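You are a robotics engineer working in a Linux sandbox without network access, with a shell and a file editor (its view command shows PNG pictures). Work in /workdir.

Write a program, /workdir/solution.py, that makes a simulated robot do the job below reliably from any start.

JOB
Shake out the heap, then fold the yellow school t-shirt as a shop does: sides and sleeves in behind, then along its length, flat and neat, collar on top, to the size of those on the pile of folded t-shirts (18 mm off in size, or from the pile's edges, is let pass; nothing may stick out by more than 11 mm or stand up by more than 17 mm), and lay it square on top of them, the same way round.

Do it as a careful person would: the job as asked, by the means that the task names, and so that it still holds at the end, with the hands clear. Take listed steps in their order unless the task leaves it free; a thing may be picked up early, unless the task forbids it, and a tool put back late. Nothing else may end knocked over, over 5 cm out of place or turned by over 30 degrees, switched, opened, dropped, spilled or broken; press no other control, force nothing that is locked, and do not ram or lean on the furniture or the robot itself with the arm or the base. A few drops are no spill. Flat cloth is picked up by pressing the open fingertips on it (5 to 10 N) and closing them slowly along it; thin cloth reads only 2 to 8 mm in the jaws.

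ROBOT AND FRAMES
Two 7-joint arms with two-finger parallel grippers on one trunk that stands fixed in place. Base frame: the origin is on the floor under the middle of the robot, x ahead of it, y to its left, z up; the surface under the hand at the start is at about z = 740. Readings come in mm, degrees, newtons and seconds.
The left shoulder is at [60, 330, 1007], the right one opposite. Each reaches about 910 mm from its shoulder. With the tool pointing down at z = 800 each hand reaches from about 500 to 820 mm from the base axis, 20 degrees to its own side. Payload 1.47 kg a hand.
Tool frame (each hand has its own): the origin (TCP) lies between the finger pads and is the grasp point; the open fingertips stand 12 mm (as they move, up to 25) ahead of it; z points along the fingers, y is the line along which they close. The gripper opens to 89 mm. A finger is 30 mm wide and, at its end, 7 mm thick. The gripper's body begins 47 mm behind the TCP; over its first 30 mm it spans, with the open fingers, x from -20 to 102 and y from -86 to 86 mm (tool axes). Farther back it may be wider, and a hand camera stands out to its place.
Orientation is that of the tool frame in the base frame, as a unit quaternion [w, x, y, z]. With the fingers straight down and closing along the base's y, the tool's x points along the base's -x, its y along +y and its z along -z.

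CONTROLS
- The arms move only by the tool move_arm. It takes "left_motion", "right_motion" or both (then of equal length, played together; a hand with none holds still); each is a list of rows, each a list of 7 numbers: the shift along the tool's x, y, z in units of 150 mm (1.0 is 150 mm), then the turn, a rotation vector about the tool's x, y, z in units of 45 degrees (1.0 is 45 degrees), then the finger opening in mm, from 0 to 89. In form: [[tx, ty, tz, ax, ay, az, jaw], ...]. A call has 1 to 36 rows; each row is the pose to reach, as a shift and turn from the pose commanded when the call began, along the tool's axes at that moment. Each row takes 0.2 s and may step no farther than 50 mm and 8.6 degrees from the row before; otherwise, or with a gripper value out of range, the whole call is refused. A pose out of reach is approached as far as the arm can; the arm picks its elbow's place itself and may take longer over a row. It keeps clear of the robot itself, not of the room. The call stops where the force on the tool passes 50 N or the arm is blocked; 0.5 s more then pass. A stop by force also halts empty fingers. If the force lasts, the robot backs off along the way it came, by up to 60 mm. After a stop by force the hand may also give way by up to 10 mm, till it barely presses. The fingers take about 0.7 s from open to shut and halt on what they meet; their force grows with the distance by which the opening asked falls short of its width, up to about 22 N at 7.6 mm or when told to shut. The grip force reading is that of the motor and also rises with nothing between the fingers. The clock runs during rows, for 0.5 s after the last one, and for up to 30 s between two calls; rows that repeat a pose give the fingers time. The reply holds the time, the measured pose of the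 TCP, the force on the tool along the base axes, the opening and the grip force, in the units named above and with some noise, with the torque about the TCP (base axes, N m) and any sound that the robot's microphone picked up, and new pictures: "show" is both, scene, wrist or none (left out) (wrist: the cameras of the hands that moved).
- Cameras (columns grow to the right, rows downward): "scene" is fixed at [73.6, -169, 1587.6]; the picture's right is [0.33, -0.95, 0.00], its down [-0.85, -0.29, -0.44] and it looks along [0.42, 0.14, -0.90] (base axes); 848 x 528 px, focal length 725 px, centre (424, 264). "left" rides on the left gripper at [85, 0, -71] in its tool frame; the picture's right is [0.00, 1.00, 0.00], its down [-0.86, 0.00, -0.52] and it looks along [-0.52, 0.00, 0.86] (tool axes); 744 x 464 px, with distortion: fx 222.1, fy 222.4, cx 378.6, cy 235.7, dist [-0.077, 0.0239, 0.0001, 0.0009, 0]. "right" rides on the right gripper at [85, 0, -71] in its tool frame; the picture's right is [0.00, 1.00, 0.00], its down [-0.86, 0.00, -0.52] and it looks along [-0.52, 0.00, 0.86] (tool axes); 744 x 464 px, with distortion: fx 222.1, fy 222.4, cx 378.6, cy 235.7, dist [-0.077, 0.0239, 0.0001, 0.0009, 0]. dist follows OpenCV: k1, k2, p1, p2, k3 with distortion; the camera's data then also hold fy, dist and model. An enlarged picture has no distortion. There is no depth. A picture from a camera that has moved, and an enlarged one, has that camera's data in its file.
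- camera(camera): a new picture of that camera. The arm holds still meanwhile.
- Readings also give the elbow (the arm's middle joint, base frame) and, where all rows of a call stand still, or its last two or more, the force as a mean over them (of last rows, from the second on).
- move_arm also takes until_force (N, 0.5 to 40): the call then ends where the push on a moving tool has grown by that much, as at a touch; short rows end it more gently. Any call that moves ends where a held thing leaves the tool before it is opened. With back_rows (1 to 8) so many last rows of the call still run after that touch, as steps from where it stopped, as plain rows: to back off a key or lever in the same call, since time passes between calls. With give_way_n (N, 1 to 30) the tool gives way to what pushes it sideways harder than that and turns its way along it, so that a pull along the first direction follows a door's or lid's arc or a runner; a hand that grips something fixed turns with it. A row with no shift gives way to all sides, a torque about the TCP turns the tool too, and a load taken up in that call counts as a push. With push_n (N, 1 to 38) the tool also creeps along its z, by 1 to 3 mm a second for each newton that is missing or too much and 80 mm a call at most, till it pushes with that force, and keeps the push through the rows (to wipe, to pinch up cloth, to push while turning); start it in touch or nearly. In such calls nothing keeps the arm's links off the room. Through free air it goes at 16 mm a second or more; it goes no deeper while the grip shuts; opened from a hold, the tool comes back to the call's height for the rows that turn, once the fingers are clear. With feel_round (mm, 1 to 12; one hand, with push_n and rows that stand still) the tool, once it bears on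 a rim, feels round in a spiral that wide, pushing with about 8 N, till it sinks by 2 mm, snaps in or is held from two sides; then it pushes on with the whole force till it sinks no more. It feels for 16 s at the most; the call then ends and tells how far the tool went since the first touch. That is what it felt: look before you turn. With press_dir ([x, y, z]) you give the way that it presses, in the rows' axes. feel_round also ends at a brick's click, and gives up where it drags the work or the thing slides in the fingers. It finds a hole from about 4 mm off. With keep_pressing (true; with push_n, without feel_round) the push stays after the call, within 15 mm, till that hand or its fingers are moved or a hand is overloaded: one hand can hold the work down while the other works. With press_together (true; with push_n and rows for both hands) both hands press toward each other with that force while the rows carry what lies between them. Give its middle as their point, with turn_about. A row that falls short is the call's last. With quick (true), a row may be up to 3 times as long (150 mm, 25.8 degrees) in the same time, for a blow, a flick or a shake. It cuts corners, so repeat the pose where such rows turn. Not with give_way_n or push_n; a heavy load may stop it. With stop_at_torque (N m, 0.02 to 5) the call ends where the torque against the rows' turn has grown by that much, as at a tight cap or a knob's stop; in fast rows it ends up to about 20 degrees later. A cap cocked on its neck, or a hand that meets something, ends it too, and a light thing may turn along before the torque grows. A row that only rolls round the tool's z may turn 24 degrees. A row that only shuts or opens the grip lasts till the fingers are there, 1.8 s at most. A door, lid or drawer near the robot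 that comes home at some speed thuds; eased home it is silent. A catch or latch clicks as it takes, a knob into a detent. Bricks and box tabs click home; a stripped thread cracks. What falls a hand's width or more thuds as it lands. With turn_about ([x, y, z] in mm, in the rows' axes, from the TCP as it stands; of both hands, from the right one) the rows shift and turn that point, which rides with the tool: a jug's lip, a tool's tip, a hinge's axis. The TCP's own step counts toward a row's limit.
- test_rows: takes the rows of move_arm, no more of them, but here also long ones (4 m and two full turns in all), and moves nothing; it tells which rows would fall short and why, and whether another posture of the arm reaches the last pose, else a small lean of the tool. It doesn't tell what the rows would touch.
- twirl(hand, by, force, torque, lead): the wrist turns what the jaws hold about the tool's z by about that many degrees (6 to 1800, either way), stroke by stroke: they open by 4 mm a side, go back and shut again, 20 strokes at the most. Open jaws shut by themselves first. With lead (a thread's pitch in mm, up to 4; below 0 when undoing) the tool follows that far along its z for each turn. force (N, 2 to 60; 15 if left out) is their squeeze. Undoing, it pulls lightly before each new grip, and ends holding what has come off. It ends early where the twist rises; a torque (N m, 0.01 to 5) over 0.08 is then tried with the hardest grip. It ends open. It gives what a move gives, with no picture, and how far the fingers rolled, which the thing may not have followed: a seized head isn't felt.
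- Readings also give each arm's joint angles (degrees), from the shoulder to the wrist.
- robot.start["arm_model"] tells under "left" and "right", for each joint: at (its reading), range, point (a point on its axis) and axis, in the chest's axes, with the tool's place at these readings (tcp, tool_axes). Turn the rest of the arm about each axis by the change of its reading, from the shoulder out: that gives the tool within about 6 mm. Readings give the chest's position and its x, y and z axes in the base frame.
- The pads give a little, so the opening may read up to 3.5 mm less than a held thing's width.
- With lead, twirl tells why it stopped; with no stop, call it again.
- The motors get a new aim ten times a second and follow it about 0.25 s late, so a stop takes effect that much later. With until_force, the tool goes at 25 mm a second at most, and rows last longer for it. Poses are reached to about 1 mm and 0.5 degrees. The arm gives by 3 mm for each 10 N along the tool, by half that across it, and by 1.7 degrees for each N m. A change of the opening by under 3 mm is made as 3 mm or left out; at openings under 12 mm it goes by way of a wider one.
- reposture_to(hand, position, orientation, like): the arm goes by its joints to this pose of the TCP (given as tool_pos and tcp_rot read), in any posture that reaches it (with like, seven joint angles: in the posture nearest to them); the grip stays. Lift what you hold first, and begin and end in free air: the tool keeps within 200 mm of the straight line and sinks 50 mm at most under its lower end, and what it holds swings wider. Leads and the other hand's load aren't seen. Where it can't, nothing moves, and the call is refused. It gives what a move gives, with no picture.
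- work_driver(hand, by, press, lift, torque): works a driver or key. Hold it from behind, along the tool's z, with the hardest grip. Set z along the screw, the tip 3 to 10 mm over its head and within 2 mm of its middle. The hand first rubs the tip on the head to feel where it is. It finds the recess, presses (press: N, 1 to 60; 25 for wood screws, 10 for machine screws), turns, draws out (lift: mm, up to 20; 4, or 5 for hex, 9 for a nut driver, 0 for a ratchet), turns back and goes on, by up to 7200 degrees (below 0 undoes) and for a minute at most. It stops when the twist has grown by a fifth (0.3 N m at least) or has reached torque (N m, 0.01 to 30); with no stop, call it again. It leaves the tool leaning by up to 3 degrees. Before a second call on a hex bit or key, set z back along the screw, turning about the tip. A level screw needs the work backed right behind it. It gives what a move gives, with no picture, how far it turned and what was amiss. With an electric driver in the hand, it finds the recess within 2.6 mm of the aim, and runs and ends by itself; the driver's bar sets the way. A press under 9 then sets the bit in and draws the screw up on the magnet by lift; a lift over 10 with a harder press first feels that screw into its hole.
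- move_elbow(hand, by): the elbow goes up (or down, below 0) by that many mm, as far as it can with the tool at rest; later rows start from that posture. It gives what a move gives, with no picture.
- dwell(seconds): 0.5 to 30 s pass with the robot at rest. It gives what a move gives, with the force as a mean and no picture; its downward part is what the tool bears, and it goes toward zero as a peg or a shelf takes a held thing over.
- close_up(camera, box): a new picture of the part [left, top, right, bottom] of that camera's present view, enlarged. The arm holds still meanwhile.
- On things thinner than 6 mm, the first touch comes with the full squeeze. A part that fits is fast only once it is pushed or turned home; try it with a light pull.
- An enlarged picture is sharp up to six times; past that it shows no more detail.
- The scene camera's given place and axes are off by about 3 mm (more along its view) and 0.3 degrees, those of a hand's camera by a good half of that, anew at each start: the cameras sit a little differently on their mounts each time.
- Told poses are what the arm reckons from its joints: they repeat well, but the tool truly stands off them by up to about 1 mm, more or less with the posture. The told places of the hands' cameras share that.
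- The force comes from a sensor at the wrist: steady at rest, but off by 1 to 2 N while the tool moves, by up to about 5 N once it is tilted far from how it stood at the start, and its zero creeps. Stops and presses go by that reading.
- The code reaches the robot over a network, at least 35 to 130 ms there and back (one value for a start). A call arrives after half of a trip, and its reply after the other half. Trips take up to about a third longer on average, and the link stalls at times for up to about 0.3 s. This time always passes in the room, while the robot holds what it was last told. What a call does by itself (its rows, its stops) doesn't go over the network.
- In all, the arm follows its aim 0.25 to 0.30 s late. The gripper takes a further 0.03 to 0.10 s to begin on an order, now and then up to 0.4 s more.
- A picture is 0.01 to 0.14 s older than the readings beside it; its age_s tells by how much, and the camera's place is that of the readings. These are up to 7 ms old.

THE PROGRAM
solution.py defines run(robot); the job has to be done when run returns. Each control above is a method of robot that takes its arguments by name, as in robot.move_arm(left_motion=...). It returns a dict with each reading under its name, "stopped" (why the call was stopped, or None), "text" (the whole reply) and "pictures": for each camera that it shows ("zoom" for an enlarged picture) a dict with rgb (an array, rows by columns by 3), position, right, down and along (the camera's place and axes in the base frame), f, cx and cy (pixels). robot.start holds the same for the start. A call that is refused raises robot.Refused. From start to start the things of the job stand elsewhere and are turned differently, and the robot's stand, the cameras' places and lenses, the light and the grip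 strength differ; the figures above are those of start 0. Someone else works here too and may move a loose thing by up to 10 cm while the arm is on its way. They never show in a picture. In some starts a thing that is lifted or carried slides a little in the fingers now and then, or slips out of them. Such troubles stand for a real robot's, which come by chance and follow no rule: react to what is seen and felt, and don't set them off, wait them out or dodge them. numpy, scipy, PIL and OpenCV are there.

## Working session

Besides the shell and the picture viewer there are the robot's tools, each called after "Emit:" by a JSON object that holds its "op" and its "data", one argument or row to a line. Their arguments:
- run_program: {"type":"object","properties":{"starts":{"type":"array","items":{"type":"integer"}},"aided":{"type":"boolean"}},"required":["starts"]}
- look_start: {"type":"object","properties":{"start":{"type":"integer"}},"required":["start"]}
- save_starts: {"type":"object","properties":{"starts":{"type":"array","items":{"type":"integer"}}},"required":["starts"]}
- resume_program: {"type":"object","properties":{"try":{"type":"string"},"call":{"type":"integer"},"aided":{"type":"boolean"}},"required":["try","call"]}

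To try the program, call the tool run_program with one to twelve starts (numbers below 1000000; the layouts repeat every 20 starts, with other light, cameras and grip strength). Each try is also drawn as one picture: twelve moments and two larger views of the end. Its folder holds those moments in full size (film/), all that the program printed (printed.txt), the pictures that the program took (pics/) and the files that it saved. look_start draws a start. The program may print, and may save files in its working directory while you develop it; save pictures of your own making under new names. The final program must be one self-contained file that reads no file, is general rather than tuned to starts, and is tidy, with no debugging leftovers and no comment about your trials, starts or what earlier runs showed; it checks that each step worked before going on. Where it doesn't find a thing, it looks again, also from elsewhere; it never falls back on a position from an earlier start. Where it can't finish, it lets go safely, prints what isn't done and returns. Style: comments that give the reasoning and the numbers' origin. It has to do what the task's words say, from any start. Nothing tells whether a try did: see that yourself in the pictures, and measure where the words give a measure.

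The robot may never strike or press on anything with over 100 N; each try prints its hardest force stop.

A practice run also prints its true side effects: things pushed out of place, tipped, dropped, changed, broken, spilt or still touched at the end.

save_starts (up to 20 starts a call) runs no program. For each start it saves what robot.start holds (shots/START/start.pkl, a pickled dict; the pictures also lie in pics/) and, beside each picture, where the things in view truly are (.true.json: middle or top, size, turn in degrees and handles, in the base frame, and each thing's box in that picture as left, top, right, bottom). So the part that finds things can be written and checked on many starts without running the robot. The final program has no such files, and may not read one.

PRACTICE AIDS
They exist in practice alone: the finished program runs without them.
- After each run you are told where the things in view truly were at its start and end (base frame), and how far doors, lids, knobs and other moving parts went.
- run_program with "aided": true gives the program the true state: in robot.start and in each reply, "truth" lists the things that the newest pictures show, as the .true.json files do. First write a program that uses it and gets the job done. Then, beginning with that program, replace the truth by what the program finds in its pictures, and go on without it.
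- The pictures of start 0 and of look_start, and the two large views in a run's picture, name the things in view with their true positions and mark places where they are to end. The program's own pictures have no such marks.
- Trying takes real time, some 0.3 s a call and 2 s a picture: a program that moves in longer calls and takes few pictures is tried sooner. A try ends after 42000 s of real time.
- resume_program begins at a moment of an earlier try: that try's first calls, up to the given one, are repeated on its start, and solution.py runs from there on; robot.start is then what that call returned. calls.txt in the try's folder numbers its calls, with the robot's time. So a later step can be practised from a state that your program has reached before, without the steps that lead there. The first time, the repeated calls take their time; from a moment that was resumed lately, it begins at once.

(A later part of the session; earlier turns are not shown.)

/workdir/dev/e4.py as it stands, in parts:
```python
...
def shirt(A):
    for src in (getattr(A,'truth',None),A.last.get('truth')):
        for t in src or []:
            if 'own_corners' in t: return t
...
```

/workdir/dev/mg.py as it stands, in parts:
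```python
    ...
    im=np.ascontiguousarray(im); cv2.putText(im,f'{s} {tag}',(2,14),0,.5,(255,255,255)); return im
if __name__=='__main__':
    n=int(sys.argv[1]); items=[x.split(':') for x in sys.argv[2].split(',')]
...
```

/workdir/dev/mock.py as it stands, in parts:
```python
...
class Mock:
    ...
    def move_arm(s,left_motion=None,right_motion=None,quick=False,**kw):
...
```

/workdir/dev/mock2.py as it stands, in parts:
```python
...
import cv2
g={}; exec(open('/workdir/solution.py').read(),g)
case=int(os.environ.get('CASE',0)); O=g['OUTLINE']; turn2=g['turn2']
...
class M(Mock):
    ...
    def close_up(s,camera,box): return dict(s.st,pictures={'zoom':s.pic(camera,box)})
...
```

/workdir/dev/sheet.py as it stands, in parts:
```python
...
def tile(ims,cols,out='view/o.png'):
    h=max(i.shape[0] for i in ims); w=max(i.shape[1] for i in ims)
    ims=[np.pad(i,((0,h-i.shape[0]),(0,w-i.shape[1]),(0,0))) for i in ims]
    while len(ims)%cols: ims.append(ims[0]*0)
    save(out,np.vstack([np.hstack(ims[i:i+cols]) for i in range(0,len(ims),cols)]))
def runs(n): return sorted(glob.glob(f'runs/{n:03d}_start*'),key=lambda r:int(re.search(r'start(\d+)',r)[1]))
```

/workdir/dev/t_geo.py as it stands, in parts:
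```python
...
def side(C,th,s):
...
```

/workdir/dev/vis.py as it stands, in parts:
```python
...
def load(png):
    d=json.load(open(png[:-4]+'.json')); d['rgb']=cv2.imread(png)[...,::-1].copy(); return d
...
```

```bash
cd /workdir/dev; mkdir -p old; cp core.py shape.py moves.py e6.py old/
cat > p1_arms.py <<'E'
"""Shake out a heaped t-shirt, fold it as a shop does and lay it on the pile.

1. Open it: hang it from a corner, take the opposite corner too and lay it
   down; then take it by the shoulders, and last by the hem, till it lies flat
   on its face.
2. Fold the sides and sleeves onto its back, then the collar end over the hem.
3. Tow the bundle onto the pile by a corner. Hung from one hand it would
   pleat, and only the right arm reaches the pile.

Every step is checked in the hand cameras and done again if it went wrong.
Lengths are in mm, angles in degrees and places in the base frame.
"""
import itertools

import cv2
import numpy as np
from scipy.spatial import cKDTree
from scipy.spatial.transform import Rotation
#D<
import json, os, time, traceback
_log = open('log.txt', 'a') if os.path.exists('printed.txt') else None
START = int(os.getcwd().split('start')[-1].split('_')[0]) if 'start' in os.getcwd() else int(os.environ.get('ST', 0))
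def log(*a):
    s = ' '.join(str(np.round(x, 1).tolist()) if isinstance(x, (np.ndarray, float, np.floating)) else str(x) for x in a)
    if _log: _log.write(s + '\n'); _log.flush()
    else: print(s)
TAG = ['']
def tag(t): TAG[0] = t
def keep(arms, hand, reply):
    p = reply['pictures']['zoom']; name = f'z_{arms.n:03d}_{TAG[0]}_{hand}'
    if _log:
        cv2.imwrite(name + '.png', p['rgb'][..., ::-1]); json.dump({k: np.asarray(x).tolist() for k, x in p.items() if k != 'rgb'}, open(name + '.json', 'w'))
    for t in reply.get('truth') or []:
        if 'yellow' in t['name'] and arms.noted != arms.clock:
            log('SNAP', TAG[0], 'n', arms.n, 'own', t['own_corners'], 'neck', t['neck'], 'open', t['lies_open'], 'top', t['top_z'], 'mid', t['centre']); arms.noted = arms.clock
        if 'blue' in t['name'] and (t['centre'], t['yaw']) != arms.blue:
            arms.blue = t['centre'], t['yaw']; log('BLUE', t['centre'], t['yaw'] + 90)
def peek(arms, hand, t, box=(250, 130, 510, 330)):
    tag(t); arms.zoom(hand, box)
#D>

HANDS = ("left", "right")
SIDE = {"left": 1, "right": -1}
SHOULDER = {hand: np.array([60., 330. * SIDE[hand], 1007.]) for hand in HANDS}
TABLE = 740.
TABLE_LOW, TABLE_HIGH = np.array([200., -780.]), np.array([900., 420.])
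# The shirt is worked on along this line: within reach of both hands, and with
# its 540 mm span clear of the pile and of the table's left edge.
WORK_Y = 70.
# With these yaws the hand cameras stand outward, so that they cannot meet.
OUTWARD = {hand: 270. * SIDE[hand] for hand in HANDS}
FINGERS_DOWN = np.diag([-1., 1., -1.])
QUICK = 140.  # mm a row; quick rows may be 150 long, plain ones 50


class Setback(Exception):
    """A step did not work out."""


# ------------------------------------------------------------------ geometry

def norm(v):
    return np.linalg.norm(v, axis=-1)


def unit(v):
    return np.asarray(v, float) / max(norm(v), 1e-9)


def heading(v):
    return float(np.degrees(np.arctan2(v[1], v[0])))


def way(angle):
    return np.array([np.cos(np.radians(angle)), np.sin(np.radians(angle))])


def left_of(v):
    return np.array([-v[1], v[0]])


def wrap(angle):
    return (angle + 180) % 360 - 180


class Frame:
    """A place and a heading on the table."""

    def __init__(self, origin, angle):
        self.origin, self.angle = np.array(origin, float), float(angle)

    @property
    def axis(self):
        return way(self.angle)

    def turned(self, v):
        return np.asarray(v, float) @ np.array([self.axis, left_of(self.axis)])

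    def place(self, p):
        return self.turned(p) + self.origin

    def local(self, p):
        return (p - self.origin) @ np.array([self.axis, left_of(self.axis)]).T


# ------------------------------------------------------------------ the arms
# A pose is [x, y, z, yaw, lean toward x, lean toward y, jaw opening]. The yaw
# is not wrapped, so it also tells how far the wrist is wound up.

def orientation(yaw, lean):
    tilt = Rotation.from_rotvec([lean[1], -lean[0], 0], degrees=True)
    turn = Rotation.from_euler("z", yaw, degrees=True)
    return (tilt * turn).as_matrix() @ FINGERS_DOWN


def tip_length(jaw):
    """How far the fingertips stand ahead of the TCP: they swing on 55 mm
    links, from 12 mm wide open to 25 mm nearly shut."""
    return np.sqrt(55. ** 2 - (jaw / 2 - 8.9) ** 2) - 29.7


def wrist_from_shoulder(hand, tcp, tool_z):
    """By the arm model the wrist is 247 mm behind the TCP and 76 mm aside."""
    v = tcp - 247 * tool_z - SHOULDER[hand]
    return v - 76 * unit(v - (v @ tool_z) * tool_z)


def lean_to_reach(hand, tcp, lean=(0, 0), limit=628):
    """The least outward lean that brings the wrist into reach (649 at most)."""
    out = unit((tcp - SHOULDER[hand])[:2])
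    for extra in range(0, 91, 2):
        total = np.add(lean, extra * out)
        if norm(wrist_from_shoulder(hand, tcp, orientation(0, total)[:, 2])) <= limit:
            break
    return total


def pose(hand, xy, z, yaw, jaw, lean=(0, 0)):
    tcp = np.array([*xy, z], float)
    return np.array([*tcp, yaw, *lean_to_reach(hand, tcp, lean), jaw])


def tips_at(hand, xy, height, yaw, jaw):
    """The pose that has the fingertips' middle at xy, so high over the table."""
    tips, lean = np.array([*xy, TABLE + height]), np.zeros(2)
    for _ in range(3):
        tcp = tips - orientation(yaw, lean)[:, 2] * tip_length(jaw)
        lean = lean_to_reach(hand, tcp, limit=638)
    # A leaning finger, 30 mm wide, touches down with a corner first.
    tcp[2] += 15 * np.sin(np.radians(abs(lean @ way(yaw))))
    return np.array([*tcp, yaw, *lean, jaw])


def view_pose(hand, x=480., y=None):
    """From here the hand's camera sees the work area, and the hand is aside."""
    y = WORK_Y + 270 * SIDE[hand] if y is None else y
    return pose(hand, (x, y), 1120, OUTWARD[hand], 89, (0, -12 * SIDE[hand]))


def winding(hand, xy, yaw):
    """The last joint's angle, near enough; its range is 175 to either side."""
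    return SIDE[hand] * (yaw - heading(xy - SHOULDER[hand][:2])) - 180


def hull(hand, q):
    """Balls (centres, radii) that cover fingers, gripper, camera and arm."""
    turn, jaw = orientation(q[3], q[4:6]), q[6] / 2
    tool = np.array([[0, jaw, -3, 22], [0, -jaw, -3, 22], [0, jaw + 18, -60, 30],
                     [0, -jaw - 18, -60, 30], [0, 0, -100, 55], [0, 0, -160, 48],
                     [0, 0, -230, 55], [88, 0, -75, 30], [55, 0, -115, 24]], float)
    wrist = wrist_from_shoulder(hand, q[:3], turn[:, 2])
    span, along = np.clip(norm(wrist), 100, 648), unit(wrist)
    # Upper arm 298, forearm 351, elbow up.
    foot = (298 ** 2 - 351 ** 2 + span ** 2) / (2 * span)
    up = unit(np.array([0, 0, 1.]) - along[2] * along)
    elbow = foot * along + np.sqrt(max(298 ** 2 - foot ** 2, 0)) * up
    arm = SHOULDER[hand] + np.vstack([np.linspace(wrist, elbow, 6),
                                      np.linspace(elbow, [0, 0, 0], 5)[1:],
                                      [[0, 0, -90], [0, 0, -180]]])
    return (np.vstack([q[:3] + tool[:, :3] @ turn.T, arm]),
            np.r_[tool[:, 3], np.full(len(arm), 66.)])


def clearance(left, right):
    (a, a_radii), (b, b_radii) = hull("left", left), hull("right", right)
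    return (norm(a[:, None] - b) - a_radii[:, None] - b_radii).min()


def leg(poses=None, step=48., rows=1):
    """A straight move of the given hands, at so many mm a row at most."""
    return poses or {}, step, rows


class Arms:
    """Turns legs between absolute poses into the robot's relative rows."""

    def __init__(self, robot):
        self.robot, self.reply = robot, robot.start
        self.aim = {hand: view_pose(hand) for hand in HANDS}
        self.exact = False  # whether self.aim is just what the robot aims at
        self.n = 0; self.noted = self.blue = None  #D

    @property
    def clock(self):
        return self.reply["clock"]

    def position(self, hand):
        return np.array(self.reply[hand + "_tool_pos"], float)

    def rotation(self, hand):
        w, x, y, z = self.reply[hand + "_tcp_rot"]
        return Rotation.from_quat([x, y, z, w]).as_matrix()

    def holds(self, hand):
        """Shut jaws read 2 mm or more on cloth, and about 0 on nothing."""
        return self.aim[hand][6] < 1 and self.reply[hand + "_opening"] > 1.2

    def check_hold(self, hands):
        if not all(self.holds(hand) for hand in hands):
            raise Setback("the cloth is not in the fingers")

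    def at(self, hand, xy=None, z=None, yaw=None, jaw=None):
        """The hand's present pose, but for what is given."""
        q = self.aim[hand]
        return pose(hand, q[:2] if xy is None else xy, q[2] if z is None else z,
                    q[3] if yaw is None else yaw, q[6] if jaw is None else jaw)

    def reposture(self):
        """Go to the aims by the joints, elbows up. That keeps the shoulders off
        their limits and makes the aims exact again after a stopped call."""
        for hand, q in self.aim.items():
            x, y, z, w = Rotation.from_matrix(orientation(q[3], q[4:6])).as_quat()
            swing = -SIDE[hand] * heading(q[:2] - SHOULDER[hand][:2])
            self.reply = self.robot.reposture_to(
                hand=hand, position=q[:3].tolist(), orientation=np.r_[w, x, y, z].tolist(),
                like=[swing, 10, 0, 90, 0, 80, float(winding(hand, q[:2], q[3]))])
            self.n += 1; log(f'  #{self.n} reposture t', self.clock)  #D
        self.exact = True

    def aim_at_readings(self, hand):
        turn, q = self.rotation(hand), self.aim[hand]
        lean = unit(turn[:2, 2]) * np.degrees(np.arccos(np.clip(-turn[2, 2], -1, 1)))
        yaw = heading((FINGERS_DOWN @ orientation(0, lean).T @ turn @ FINGERS_DOWN)[:, 0])
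        # The last joint's reading tells which of the equal yaws it is.
        near = (SIDE[hand] * (180 + self.reply[hand + "_joint angles"][6])
                + heading(self.position(hand) - SHOULDER[hand]))
        self.aim[hand] = np.array([*self.position(hand), near + wrap(yaw - near), *lean, q[6]])
        self.exact = False

    def rows(self, legs):
        """The poses of both hands, row by row."""
        rows = [np.array([self.aim[hand] for hand in HANDS])]
        for poses, step, least in legs:
            begin = rows[-1]
            end = np.array([poses.get(hand, q) for hand, q in zip(HANDS, begin)])
            turn = 8. if step < 50 else 22.  # of the 8.6 or 25.8 allowed
            count = max(least, norm((end - begin)[:, :3]).max() / step,
                        norm((end - begin)[:, 3:6]).max() / turn)
            rows += list(np.linspace(begin, end, int(np.ceil(count - 1e-6)) + 1)[1:])
        return np.array(rows[1:])

    def gap(self, legs):
        return min(clearance(*row) for row in self.rows(legs))

    def go(self, *legs, until_force=None):
        gap = self.gap(legs)
        if gap < min(5, clearance(*self.aim.values()) - 1):
            raise Setback("the arms would meet")
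        rows = self.rows(legs)
        hands = [hand for hand in HANDS if any(hand in poses for poses, _, _ in legs)]
        for first in range(0, len(rows), 36):
            paths = {hand: rows[first:first + 36, HANDS.index(hand)] for hand in hands}
            t0, c0 = time.time(), self.clock  #D
            self.play(paths, until_force)
            self.n += 1; log(f"  #{self.n} rows {len(rows)} t {self.clock} dt {self.clock - c0:.1f} real {time.time() - t0:.0f} gap {gap:.0f}", self.reply['stopped'] or '', *[l for l in self.reply['text'].split('\n') if any(w in l for w in ('reach', 'sound', 'slip', 'short', 'left the'))])  #D
            for h in hands: log('     ', h, self.aim[h], 'off', self.position(h) - self.aim[h][:3], 'open', self.reply[h + '_opening'], 'F', np.array(self.reply[h + '_contact_force']))  #D
            # The arm gives by 3 mm for 10 N, so 12 mm off is no ordinary press.
            astray = any(norm(self.position(h) - self.aim[h][:3]) > 12 for h in hands)
            if astray or self.reply["stopped"] or "out of reach" in self.reply["text"]:
                for hand in hands:
                    self.aim_at_readings(hand)
                if not until_force and (astray or self.reply["stopped"]):
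                    raise Setback("a move was cut short")
                if self.reply["stopped"]:
                    return

    def play(self, paths, until_force):
        call = {"until_force": until_force} if until_force else {}
        for hand, path in paths.items():
            path = np.vstack([self.aim[hand], path])
            turns = np.array([orientation(q[3], q[4:6]) for q in path])
            shift = (path[:, :3] - path[0, :3]) @ turns[0]
            turn = Rotation.from_matrix(turns[0].T @ turns)
            if (norm(np.diff(shift, axis=0)).max() > 49.5
                    or np.degrees((turn[:-1].inv() * turn[1:]).magnitude()).max() > 8.5):
                call["quick"] = True
            call[hand + "_motion"] = np.c_[shift / 150, turn.as_rotvec(degrees=True) / 45,
                                           path[:, 6].clip(0, 89)][1:].tolist()
        try:
            self.reply = self.robot.move_arm(**call)
        except self.robot.Refused as refusal:
            raise Setback(f"a move was refused: {refusal}") from refusal
        self.aim.update({hand: path[-1].copy() for hand, path in paths.items()})

    def zoom(self, hand, box):
        reply = self.robot.close_up(camera=hand, box=[int(edge) for edge in box])
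        self.n += 1; keep(self, hand, reply)  #D
        return reply["pictures"]["zoom"]

    def zoom_on(self, hand, xy, z, radius):
        """A picture of a disc; the camera's nominal data do for framing it."""
        turn = self.rotation(hand)
        camera = dict(position=self.position(hand) + turn @ [85, 0, -71], right=turn[:, 1],
                      down=turn @ [-.856, 0, -.517], along=turn @ [-.517, 0, .856],
                      f=222., cx=378., cy=236.)
        u, v = project(camera, [[*(xy + radius * way(a)), z] for a in range(0, 360, 30)])
        return self.zoom(hand, [u.min().clip(0, 680), v.min().clip(0, 400),
                                u.max().clip(60, 744), v.max().clip(60, 464)])
E
cat > p2_sight.py <<'E'


# -------------------------------------------------------------------- seeing
# Pictures are laid onto a level map of the table with cells of 2 mm.

CELL = 2.
MAP_CORNER = np.array([960., 520.])
MAP = MAP_CORNER - CELL * np.moveaxis(np.indices((430, 660)), 0, -1)
ON_TABLE = np.all((MAP > TABLE_LOW - 20) & (MAP < TABLE_HIGH + 20), axis=-1)


def project(picture, points):
    """Pixels of points in an enlarged picture, which has no distortion."""
    rays = np.asarray(points, float) - picture["position"]
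    depth = np.maximum(rays @ picture["along"], 1e-3)
    return (picture["cx"] + picture["f"] * (rays @ picture["right"]) / depth,
            picture["cy"] + picture["f"] * (rays @ picture["down"]) / depth)


def sample(picture, image, z, places=MAP):
    """The image's values at places on the level z; 0 where they are not seen."""
    u, v = project(picture, np.dstack([places, np.full(places.shape[:2], z)]))
    return cv2.remap(image.astype("f4"), u.clip(-9, 9999).astype("f4"),
                     v.clip(-9, 9999).astype("f4"), cv2.INTER_LINEAR)


def seen(picture, z, places=MAP):
    return sample(picture, np.ones(picture["rgb"].shape[:2]), z, places) > .99


def yellowness(picture, z):
    """Over 0.3 on the shirt, in light or shade; under 0 on its blue badge."""
    r, g, b = np.moveaxis(picture["rgb"].astype("f4"), -1, 0)
    return sample(picture, (np.minimum(r, g) - b) / (np.maximum(r, g) + 12), z)


def tint(picture, z):
    """Colour without brightness. A colour cast only adds a constant to it."""
    logs = np.log(cv2.GaussianBlur(picture["rgb"].astype("f4"), (0, 0), .8) + 8)
    return sample(picture, logs[..., [2, 0]] - logs[..., [1]], z)


def opened(mask, size):
    return cv2.morphologyEx(mask.astype("u1"), cv2.MORPH_OPEN, np.ones((size, size))) > 0


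def area(mask):
    return mask.sum() * CELL ** 2


def filled(polygon):
    cells = np.round((MAP_CORNER - polygon)[:, ::-1] / CELL * 16).astype("i4")
    return cv2.fillPoly(np.zeros(MAP.shape[:2], "u1"), [cells], 1, shift=4) > 0


def resample(polygon, step):
    loop = np.vstack([polygon, polygon[:1]])
    run = np.r_[0, np.cumsum(norm(np.diff(loop, axis=0)))]
    return np.stack([np.interp(np.arange(0, run[-1], step), run, c) for c in loop.T], 1)


def normals(loop, reach):
    """Outward normals of a closed line."""
    chord = np.roll(loop, -reach, 0) - np.roll(loop, reach, 0)
    out = chord[:, ::-1] * [1, -1] / (norm(chord)[:, None] + 1e-9)
    return out * np.sign(np.sum(out * (loop - loop.mean(0))))


class Blob:
    """The biggest patch of a mask: its cells, its rim and the rim's normals."""

    def __init__(self, mask):
        if area(opened(mask, 5)) < 5000:  # a fifth of what a heap covers
            raise Setback("nothing of that colour is in sight")
        loops, _ = cv2.findContours(mask.astype("u1"), cv2.RETR_EXTERNAL, cv2.CHAIN_APPROX_NONE)
        rim = resample(MAP_CORNER - CELL * max(loops, key=cv2.contourArea)[:, 0, ::-1], 3.)
        self.normals = normals(rim, 3)
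        self.rim = rim + self.normals * CELL / 2
        self.mask = filled(self.rim)
        self.cells = MAP[self.mask]
        self.centre = self.cells.mean(0)
        # Rim points match by place and direction: a right angle counts as 35 mm.
        self.tree = cKDTree(np.hstack([self.rim, 25 * self.normals]))

    def match(self, points, directions):
        return self.tree.query(np.hstack([points, 25 * directions]))

    def rim_near(self, point, direction):
        return self.rim[self.match(point, direction)[1]]

    def tip(self, scores):
        """The cell with the best score, and the way from it into the cloth."""
        tip = self.cells[np.argmax(scores)]
        return tip, unit(self.cells[norm(self.cells - tip) < 45].mean(0) - tip)


class Shirt(Blob):
    """The yellow cloth. Raised parts are smeared away from each camera, so only
    that counts on which all cameras that see the place agree."""

    def __init__(self, pictures, z=TABLE + 3):
        self.pictures = pictures
        views = [(yellowness(p, z), seen(p, z)) for p in pictures]
        self.colour = np.min([np.where(known, y, 9) for y, known in views], axis=0)
        super().__init__((self.colour > .3) & (self.colour < 9) & ON_TABLE)

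    def face_up(self, fit):
        """The front shows a badge 165 mm below the collar, and a deep neckline."""
        badge = self.mask & (self.colour < 0) & (norm(fit.local(MAP) - [165, 0]) < 55)
        neck = max(neckline(p, fit, TABLE + 5) for p in self.pictures)
        log('FACE badge', area(badge), 'neck', round(neck, 3))  #D
        return area(badge) > 400 or neck > .02


def neckline(picture, collar, z):
    """Contrast of the front neckband's seam, a dark arc 54 to 86 mm below the
    collar's tips: about 0.03 to 0.045 where it shows and 0.01 on plain cloth."""
    places = collar.place(np.moveaxis(np.indices((90, 151)), 0, -1) + [20, -75])
    if not seen(picture, z, places).all():
        return 0.
    logs = np.log(sample(picture, picture["rgb"].sum(2), z, places) + 20)
    dark = (cv2.GaussianBlur(logs, (0, 0), 5) - cv2.GaussianBlur(logs, (0, 0), 1.5)).clip(-.05, .05)
    across, best = np.arange(-44, 45), 0.
    for depth, sag, aside in itertools.product(range(54, 88, 2), (22, 28, 34), range(-14, 15, 2)):
        down = np.round(depth - 20 - sag * (across / 44) ** 2).astype(int)
        arc = dark[down, across + aside + 75]
        best = max(best, min(arc[:45].mean(), arc[44:].mean()))
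    return float(best)


# Half the outline of the flat shirt, as measured in the hand cameras:
# (down from the collar's tips, out from the middle line).
HALF = np.array([(12, 0), (9, 35), (0, 59), (11, 70), (47, 150), (122, 269), (218, 211),
                 (208, 179), (466, 176), (468, 0)], float)
LENGTH, HALF_WIDTH = 467., 177.
OUTLINE = np.vstack([HALF, HALF[-2:0:-1] * [1, -1]])
EDGE = resample(OUTLINE, 6.)
EDGE_NORMALS = normals(EDGE, 1)
DOWN = EDGE[:, 0]
PARTS = {"top": DOWN < 85, "hem": DOWN > 340, "body": (DOWN < 36) | ((DOWN > 240) & (DOWN < 450))}


class Fit(Frame):
    """One part of the outline drawn onto the cloth's rim, by least squares from
    a first guess. The origin is at the collar, the axis points to the hem."""

    def __init__(self, shirt, guess, part):
        super().__init__(guess.origin, guess.angle)
        own = PARTS[part]
        for reach in (36, 31, 24, 18, 15, 13, 13):
            points = self.place(EDGE[own])
            miss, index = shirt.match(points, self.turned(EDGE_NORMALS[own]))
            points, index = points[miss < reach], index[miss < reach]
            if len(points) < 10:
                break
            pivot, out = points.mean(0), shirt.normals[index]
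            lever = np.sum((points - pivot) * out[:, ::-1] * [1, -1], axis=1)
            terms = np.c_[out, lever / 150]
            gaps = np.sum((shirt.rim[index] - points) * out, axis=1)
            x, y, turn = np.linalg.solve(terms.T @ terms + .5 * np.eye(3), terms.T @ gaps)
            step = Frame(pivot + [x, y], np.degrees(turn / 150))
            self.origin, self.angle = step.place(self.origin - pivot), self.angle + step.angle
        miss = shirt.match(self.place(EDGE), self.turned(EDGE_NORMALS))[0]
        close = np.exp(-(miss / 9) ** 2)
        self.outside = area(shirt.mask & ~filled(self.place(OUTLINE)))
        # The part counts most; the rest of the rim and stray cloth break ties.
        self.score = 1000 * close[own].mean() + 1.8 * close.sum() - self.outside / 50
        # The share of the part that is in sight, on the worse of its two sides.
        self.shown = min(np.mean(miss[own & (k * EDGE[:, 1] >= 0)] < 14) for k in (1, -1))


def guesses(shirt, own, count):
    """Pairs of outline and rim points that face the same way vote for a place."""
    rim, out, found = shirt.rim[::3], shirt.normals[::3], []
    for angle in range(0, 360, 4):
        frame = Frame((0, 0), angle)
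        i, j = np.nonzero(frame.turned(EDGE_NORMALS[own][::2]) @ out.T > .97)
        bins = (rim[j] - frame.turned(EDGE[own][::2])[i] + 1200) // 8
        votes = np.zeros((350, 350), "f4")
        np.add.at(votes, tuple(bins.astype(int).clip(0, 349).T), 1)
        votes = cv2.GaussianBlur(votes, (5, 5), .9)
        for _ in range(3):
            peak = np.unravel_index(np.argmax(votes), votes.shape)
            found.append((votes[peak], Frame(np.array(peak) * 8 - 1196, angle)))
            cv2.circle(votes, (int(peak[1]), int(peak[0])), 3, 0, -1)
    return [frame for _, frame in sorted(found, key=lambda f: -f[0])[:count]]


def fit_parts(shirt):
    whole = guesses(shirt, DOWN >= 0, 20)
    return {part: max((Fit(shirt, guess, part) for guess in whole + guesses(shirt, own, 20)),
                      key=lambda fit: fit.score)
            for part, own in PARTS.items()}


class Box(Frame):
    """The rectangle of a blob's main edges, about its middle and turned nearly
    as guessed. bulge is how far the rim stands out beyond them at most."""

    def __init__(self, blob, guess):
        def spread(angle):
            cells = Frame((0, 0), angle).local(blob.cells[::3])
            return np.prod(np.ptp(np.percentile(cells, [1.5, 98.5], axis=0), axis=0))

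        super().__init__(blob.centre, min(guess + np.arange(-24, 25), key=spread))
        for _ in range(4):
            rim, out = self.local(blob.rim), self.local(blob.normals + self.origin)
            edges = [[rim[sign * out[:, k] > .8] for k in (0, 1)] for sign in (-1, 1)]
            if min(len(edge) for pair in edges for edge in pair) < 8:
                raise Setback("the cloth is no rectangle")
            low, high = (np.array([np.median(pair[k][:, k]) for k in (0, 1)]) for pair in edges)
            # The two sides are the straightest edges, so they give the angle.
            sides = [pair[1][abs(pair[1][:, 1] - at[1]) < 14] for pair, at in zip(edges, (low, high))]
            along, across = np.vstack([side - side.mean(0) for side in sides if len(side)]).T
            self.origin = self.place((low + high) / 2)
            self.angle += np.degrees(along @ across / max(along @ along, 1))
        self.size = high - low
        self.bulge = max((low - rim.min(0)).max(), (rim.max(0) - high).max())
        log('BOX', self.origin, wrap(self.angle), 'size', self.size, 'out lo', low - rim.min(0), 'out hi', rim.max(0) - high)  #D

    def corner(self, signs):
        return self.place(self.size / 2 * signs)


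class Pile(Box):
    """The folded shirts: what on the table is neither of its colour nor yellow.
    The axis points to the collar."""

    HEIGHT = 41.  # two shirts of 21 mm
    LEVEL = TABLE + 32  # the top shirt's rounded edge shows at half its height

    def __init__(self, picture):
        zone, tints = self.free_table(picture)
        odd = Blob(opened(zone & (norm(tints) > .25), 9))
        self.colour = np.median(tints[odd.mask], axis=0)
        blob = Blob(self.showing(picture))
        self.whole = seen(picture, self.LEVEL, (blob.rim + 10 * blob.normals)[None]).all()
        box = Box(blob, cv2.minAreaRect(blob.cells.astype("f4"))[2])
        if not 170 < box.size.min() <= box.size.max() < 290:
            raise Setback("that is not the pile")
        angle = box.angle + 90 * (box.size[1] > box.size[0])
        # The collar's tips stand 5 mm beyond the main edge of their end.
        ends = [Frame(box.origin + (box.size.max() / 2 + 5) * way(a), a + 180)
                for a in (angle, angle + 180)]
        collar = max(ends, key=lambda end: neckline(picture, end, self.LEVEL + 7))
        log('PILE neck', [round(neckline(picture, end, self.LEVEL + 7), 3) for end in ends])  #D
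        super().__init__(blob, wrap(collar.angle + 180))

    def free_table(self, picture):
        """Where the table's right part is seen and not the shirt, and the tints
        there less the table's own."""
        zone = seen(picture, self.LEVEL) & (MAP[..., 1] < WORK_Y - 200)
        zone &= np.all((MAP > TABLE_LOW + 30) & (MAP < TABLE_HIGH - 40), axis=-1)
        yellow = opened(yellowness(picture, self.LEVEL) > .3, 3)
        if area(opened(yellow, 5)) >= 5000:
            zone &= ~Blob(yellow).mask
        if not zone.any():
            raise Setback("the table is not in sight")
        tints = tint(picture, self.LEVEL)
        return zone, tints - np.median(tints[zone], axis=0)

    def showing(self, picture):
        zone, tints = self.free_table(picture)
        return opened(zone & (tints @ self.colour > .5 * self.colour @ self.colour), 2)

    def covers(self, xy, margin=0.):
        return np.all(abs(self.local(xy)) < self.size / 2 + margin, axis=-1)

    def follow(self, picture):
        """The pile may be shifted at any time. Move its rectangle as little as
        will cover what still shows of it beside the shirt."""
        grid = CELL * (np.moveaxis(np.indices((241, 241)), 0, -1) - 120)
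        showing, best = self.showing(picture).astype("f4"), None
        for turn in range(-24, 25):
            frame = Frame(self.origin, self.angle + turn)
            row, column = np.moveaxis((MAP_CORNER - frame.place(grid)) / CELL, -1, 0).astype("f4")
            covered = cv2.boxFilter(cv2.remap(showing, column, row, cv2.INTER_LINEAR), -1,
                                    tuple(int(s / CELL) // 2 * 2 + 3 for s in self.size[::-1]),
                                    normalize=False, borderType=cv2.BORDER_CONSTANT)
            # A move has to cover a new strip 60 mm long to be believed.
            gain = covered * CELL ** 2 - 60 * (norm(grid) + 2 * abs(turn))
            peak = np.unravel_index(np.argmax(gain), gain.shape)
            if best is None or gain[peak] > best[0]:
                best = gain[peak], frame.place(grid[peak]), frame.angle
        log('FOLLOW', self.local(best[1]), best[2] - self.angle, 'showing', area(showing))  #D
        self.origin, self.angle = best[1:]
E
cat > build.py <<'E'
import sys,re
src=''.join(open(f'/workdir/dev/{n}.py').read() for n in ('p1_arms','p2_sight','p3_moves','p4_job'))
def strip(src):
    src=re.sub(r'(?ms)^ *#D<\n.*?^ *#D>\n','',src)
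    return ''.join(l for l in src.splitlines(True) if not l.rstrip().endswith('#D'))
if __name__=='__main__':
    out=strip(src) if 'final' in sys.argv else src
    compile(out,'solution.py','exec'); open('/workdir/solution.py','w').write(out); print(len(out.splitlines()),'lines')
E
cat > t_fit2.py <<'E'
import sys,time; sys.path.insert(0,'/workdir/dev')
from sheet import *
g={}; exec(open('dev/p1_arms.py').read()+open('dev/p2_sight.py').read(),g)
def pairs(r):
    z=[load(f)|{'file':f} for f in sorted(glob.glob(r+'/pics/*zoom.png'))]
    z=[p for p in z if p['position'][2]>1150 and 380<p['f']<400 and abs(p['position'][0]-480)<15]
    return [z[i:i+2] for i in range(0,len(z)-1,2)]
g['log']=lambda *a:None
for r in runs(int(sys.argv[1])):
    for P in pairs(r)[:5]:
        t=time.time()
        try: s=g['Shirt'](P)
        except g['Setback'] as e: print(r,e); continue
        F=g['fit_parts'](s); print(r[-7:],P[0]['file'][-12:-9],{k:(round(float(f.shown),2),round(g['wrap'](f.angle)),int(f.outside/100)) for k,f in F.items()},'up',[int(s.face_up(F[k])) for k in ('top','hem') if F[k].shown>.8],round(time.time()-t,1))
E
cd ..; python dev/t_fit2.py 9
```

```text
(no output)
```

```bash
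cd /workdir; cat runs/009_start2/z_look0_left.json runs/009_start2/z_look0_right.json; echo; sed -i "s/ and 380<p\['f'\]<400 and abs(p\['position'\]\[0\]-480)<15/ and p['f']<430/" dev/t_fit2.py; python dev/t_fit2.py 9
```

```text
{"position": [479.0, 401.1, 1172.1], "right": [1.0, 0.0058, -0.0045], "down": [0.0073, -0.7307, 0.6827], "along": [0.0007, -0.6827, -0.7307], "f": 364.8, "cx": 370.5, "cy": 410.8, "age_s": 0.023}{"position": [478.7, -333.0, 1172.8], "right": [-1.0, -0.0023, -0.0013], "down": [-0.0025, 0.7331, 0.6801], "along": [-0.0006, 0.6801, -0.7331], "f": 364.8, "cx": 370.5, "cy": 410.8, "age_s": 0.019}
_start0 018 {'top': (1.0, -138, 9), 'hem': (0.32, -73, 7), 'body': (0.41, -140, 15)} up [1] 0.4
_start0 027 {'top': (0.15, -101, 100), 'hem': (0.58, -103, 110), 'body': (0.03, -162, 18)} up [] 0.6
_start0 042 {'top': (1.0, -125, 11), 'hem': (0.38, 25, 67), 'body': (0.41, -130, 24)} up [1] 0.7
runs/009_start0 nothing of that colour is in sight
_start1 019 {'top': (1.0, 134, 29), 'hem': (0.26, -21, 111), 'body': (0.4, 132, 32)} up [1] 0.4
_start1 027 {'top': (0.28, 161, 96), 'hem': (1.0, -5, 14), 'body': (0.59, -2, 25)} up [1] 0.5
_start1 041 {'top': (1.0, 0, 44), 'hem': (1.0, 1, 33), 'body': (1.0, 1, 28)} up [0, 0] 0.5
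_start1 050 {'top': (0.57, -4, 129), 'hem': (1.0, -2, 37), 'body': (1.0, 1, 63)} up [0] 0.5
_start1 063 {'top': (0.6, -5, 36), 'hem': (0.12, -2, 65), 'body': (0.41, -8, 63)} up [] 0.5
_start2 018 {'top': (1.0, 143, 49), 'hem': (0.32, -12, 125), 'body': (0.4, 142, 36)} up [1] 0.5
_start2 027 {'top': (0.33, 157, 132), 'hem': (1.0, -7, 14), 'body': (0.58, -4, 15)} up [1] 0.5
_start2 041 {'top': (1.0, 0, 18), 'hem': (0.98, 0, 18), 'body': (0.95, 1, 16)} up [0, 0] 0.5
_start2 049 {'top': (0.5, -5, 146), 'hem': (1.0, -2, 47), 'body': (1.0, 0, 70)} up [0] 0.4
_start2 063 {'top': (0.85, -2, 21), 'hem': (0.32, -1, 17), 'body': (0.41, -10, 79)} up [0] 0.5
_start3 018 {'top': (0.2, 0, 65), 'hem': (1.0, -1, 13), 'body': (0.59, -1, 12)} up [0] 0.5
_start3 032 {'top': (0.97, 0, 15), 'hem': (1.0, -1, 18), 'body': (1.0, 0, 15)} up [0, 0] 0.5
_start3 041 {'top': (0.68, -5, 88), 'hem': (1.0, -1, 46), 'body': (1.0, -1, 44)} up [0] 0.5
_start3 055 {'top': (0.97, -2, 18), 'hem': (0.2, 0, 96), 'body': (0.37, -9, 50)} up [0] 0.5
_start3 068 {'top': (0.4, -8, 19), 'hem': (0.08, -2, 43), 'body': (0.14, 172, 45)} up [] 0.4
_start4 017 {'top': (0.0, 153, 40), 'hem': (0.58, -179, 139), 'body': (0.0, -92, 46)} up [] 0.4
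_start4 032 {'top': (1.0, 141, 22), 'hem': (0.4, -11, 103), 'body': (0.4, 141, 25)} up [0] 0.4
_start4 041 {'top': (0.33, 156, 116), 'hem': (1.0, -8, 6), 'body': (0.66, -7, 121)} up [1] 0.5
_start4 055 {'top': (0.88, -177, 22), 'hem': (0.94, -180, 7), 'body': (0.98, 179, 9)} up [0, 0] 0.5
_start4 068 {'top': (0.95, 177, 15), 'hem': (0.16, -33, 54), 'body': (0.07, -170, 38)} up [0] 0.7
_start5 018 {'top': (0.05, 112, 35), 'hem': (0.58, -173, 138), 'body': (0.0, 110, 17)} up [] 0.6
_start5 032 {'top': (0.82, -142, 35), 'hem': (0.32, -63, 34), 'body': (0.41, -140, 20)} up [0] 0.6
_start5 041 {'top': (0.0, 139, 1), 'hem': (0.22, -71, 4), 'body': (0.0, -90, 23)} up [] 0.6
_start5 055 {'top': (1.0, 143, 18), 'hem': (0.34, -9, 116), 'body': (0.4, 143, 21)} up [0] 0.6
_start5 063 {'top': (0.07, 149, 148), 'hem': (1.0, -3, 28), 'body': (0.59, 0, 40)} up [1] 0.5
_start6 018 {'top': (0.0, -4, 13), 'hem': (1.0, -6, 8), 'body': (0.59, -6, 46)} up [0] 0.4
_start6 032 {'top': (0.97, 0, 13), 'hem': (0.9, 1, 23), 'body': (0.93, -1, 4)} up [0, 1] 0.5
_start6 041 {'top': (0.6, -3, 55), 'hem': (1.0, -2, 26), 'body': (1.0, -1, 49)} up [0] 0.4
_start6 055 {'top': (0.97, -2, 6), 'hem': (0.94, -1, 5), 'body': (1.0, -1, 8)} up [0, 0] 0.5
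_start6 064 {'top': (0.47, -6, 105), 'hem': (1.0, 0, 22), 'body': (0.93, 0, 53)} up [0] 0.4
_start7 017 {'top': (0.35, 136, 3), 'hem': (0.16, -54, 7), 'body': (0.02, 106, 24)} up [] 0.3
_start7 031 {'top': (0.03, -94, 22), 'hem': (0.0, -65, 70), 'body': (0.05, -82, 28)} up [] 0.4
_start7 045 {'top': (0.57, 146, 97), 'hem': (0.58, 49, 60), 'body': (0.0, 139, 20)} up [] 0.3
_start7 059 {'top': (0.55, -137, 97), 'hem': (0.38, -47, 42), 'body': (0.0, -63, 33)} up [] 0.4
_start8 019 {'top': (0.62, 158, 88), 'hem': (0.32, -11, 153), 'body': (0.09, 135, 86)} up [] 0.4
_start8 033 {'top': (0.0, 4, 1), 'hem': (1.0, 4, 1), 'body': (0.59, 3, 5)} up [0] 0.4
_start8 047 {'top': (0.6, 170, 84), 'hem': (0.98, 178, 4), 'body': (0.91, 180, 5)} up [0] 0.4
_start8 061 {'top': (0.53, 180, 12), 'hem': (0.86, -179, 11), 'body': (0.67, 180, 6)} up [0] 0.4
_start8 075 {'top': (0.53, 180, 8), 'hem': (0.8, -180, 33), 'body': (0.86, -180, 3)} up [] 0.4
_start9 018 {'top': (1.0, 139, 37), 'hem': (0.42, 76, 89), 'body': (0.4, 138, 32)} up [1] 0.4
_start9 027 {'top': (0.07, 154, 175), 'hem': (0.94, -2, 47), 'body': (0.59, 1, 116)} up [1] 0.4
_start9 041 {'top': (0.95, -1, 12), 'hem': (0.76, 1, 27), 'body': (1.0, 0, 14)} up [0] 0.4
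_start9 050 {'top': (0.55, -7, 116), 'hem': (1.0, -1, 32), 'body': (0.86, 0, 46)} up [0] 0.4
_start9 064 {'top': (0.78, -3, 10), 'hem': (0.18, -3, 64), 'body': (0.41, -9, 50)} up [] 0.4
start10 018 {'top': (0.35, 113, 9), 'hem': (0.32, -53, 25), 'body': (0.0, 99, 19)} up [] 0.4
start10 033 {'top': (0.0, -62, 13), 'hem': (0.36, -55, 8), 'body': (0.0, -66, 67)} up [] 0.4
start10 048 {'top': (1.0, 140, 32), 'hem': (0.36, -14, 108), 'body': (0.4, 137, 22)} up [1] 0.4
start10 057 {'top': (0.07, 145, 116), 'hem': (1.0, -7, 11), 'body': (0.54, -3, 40)} up [1] 0.5
start10 071 {'top': (0.93, -1, 28), 'hem': (0.86, -3, 22), 'body': (1.0, 0, 14)} up [0, 0] 0.5
start11 017 {'top': (0.38, 152, 82), 'hem': (0.58, -177, 140), 'body': (0.07, 109, 10)} up [] 0.4
start11 032 {'top': (0.12, 143, 43), 'hem': (0.46, -65, 4), 'body': (0.29, 124, 60)} up [] 0.4
start11 046 {'top': (1.0, 139, 12), 'hem': (0.38, -13, 102), 'body': (0.4, 138, 17)} up [1] 0.4
start11 054 {'top': (0.28, 158, 51), 'hem': (1.0, -8, 2), 'body': (0.59, -94, 51)} up [0] 0.4
start11 068 {'top': (0.95, -1, 39), 'hem': (1.0, 0, 20), 'body': (1.0, 1, 19)} up [0, 0] 0.5
```

```bash
cd /workdir; cat > dev/t_fit3.py <<'E'
import sys; sys.argv=[0,'99']; exec(open('/workdir/dev/t_fit2.py').read())
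ims=[]
for r,k in (('runs/009_start8',0),('runs/009_start2',0),('runs/009_start5',1),('runs/009_start7',2)):
    P=pairs(r)[k]; s=g['Shirt'](P); F=g['fit_parts'](s); f=F['top']
    im=np.where((g['MAP'][...,1]>35)[...,None],*[g['sample'](p,p['rgb'],743) for p in P]).astype('u1'); im=cv2.resize(im,None,fx=2,fy=2)
    fs=[f]+([g['Fit'](s,g['Frame']((500,-65),148),'top')] if '8' in r[-2:] else [])
    for f,c in zip(fs,((255,0,0),(0,0,255))):
        cv2.polylines(im,[((g['MAP_CORNER']-f.place(g['OUTLINE']))[:,::-1]).astype('i4')],True,c); print(f.origin,f.angle,f.shown,f.score)
    ims.append(im[200:760,120:820])
tile(ims,2)
E
python dev/t_fit3.py
```

```text
[549.76527831  10.55799882] 158.23507576220504 0.625 388.1004299985827
[497.89610155 -97.181864  ] 144.45367435322297 0.825 370.0761187225134
[538.49275837 -76.45818811] 143.3277300150518 1.0 814.9893313089415
[492.14837704 223.05269969] 217.5545295290358 0.825 482.25792636675925
[522.21935425 -73.19605433] 145.97377745229548 0.575 400.6810967556505
```

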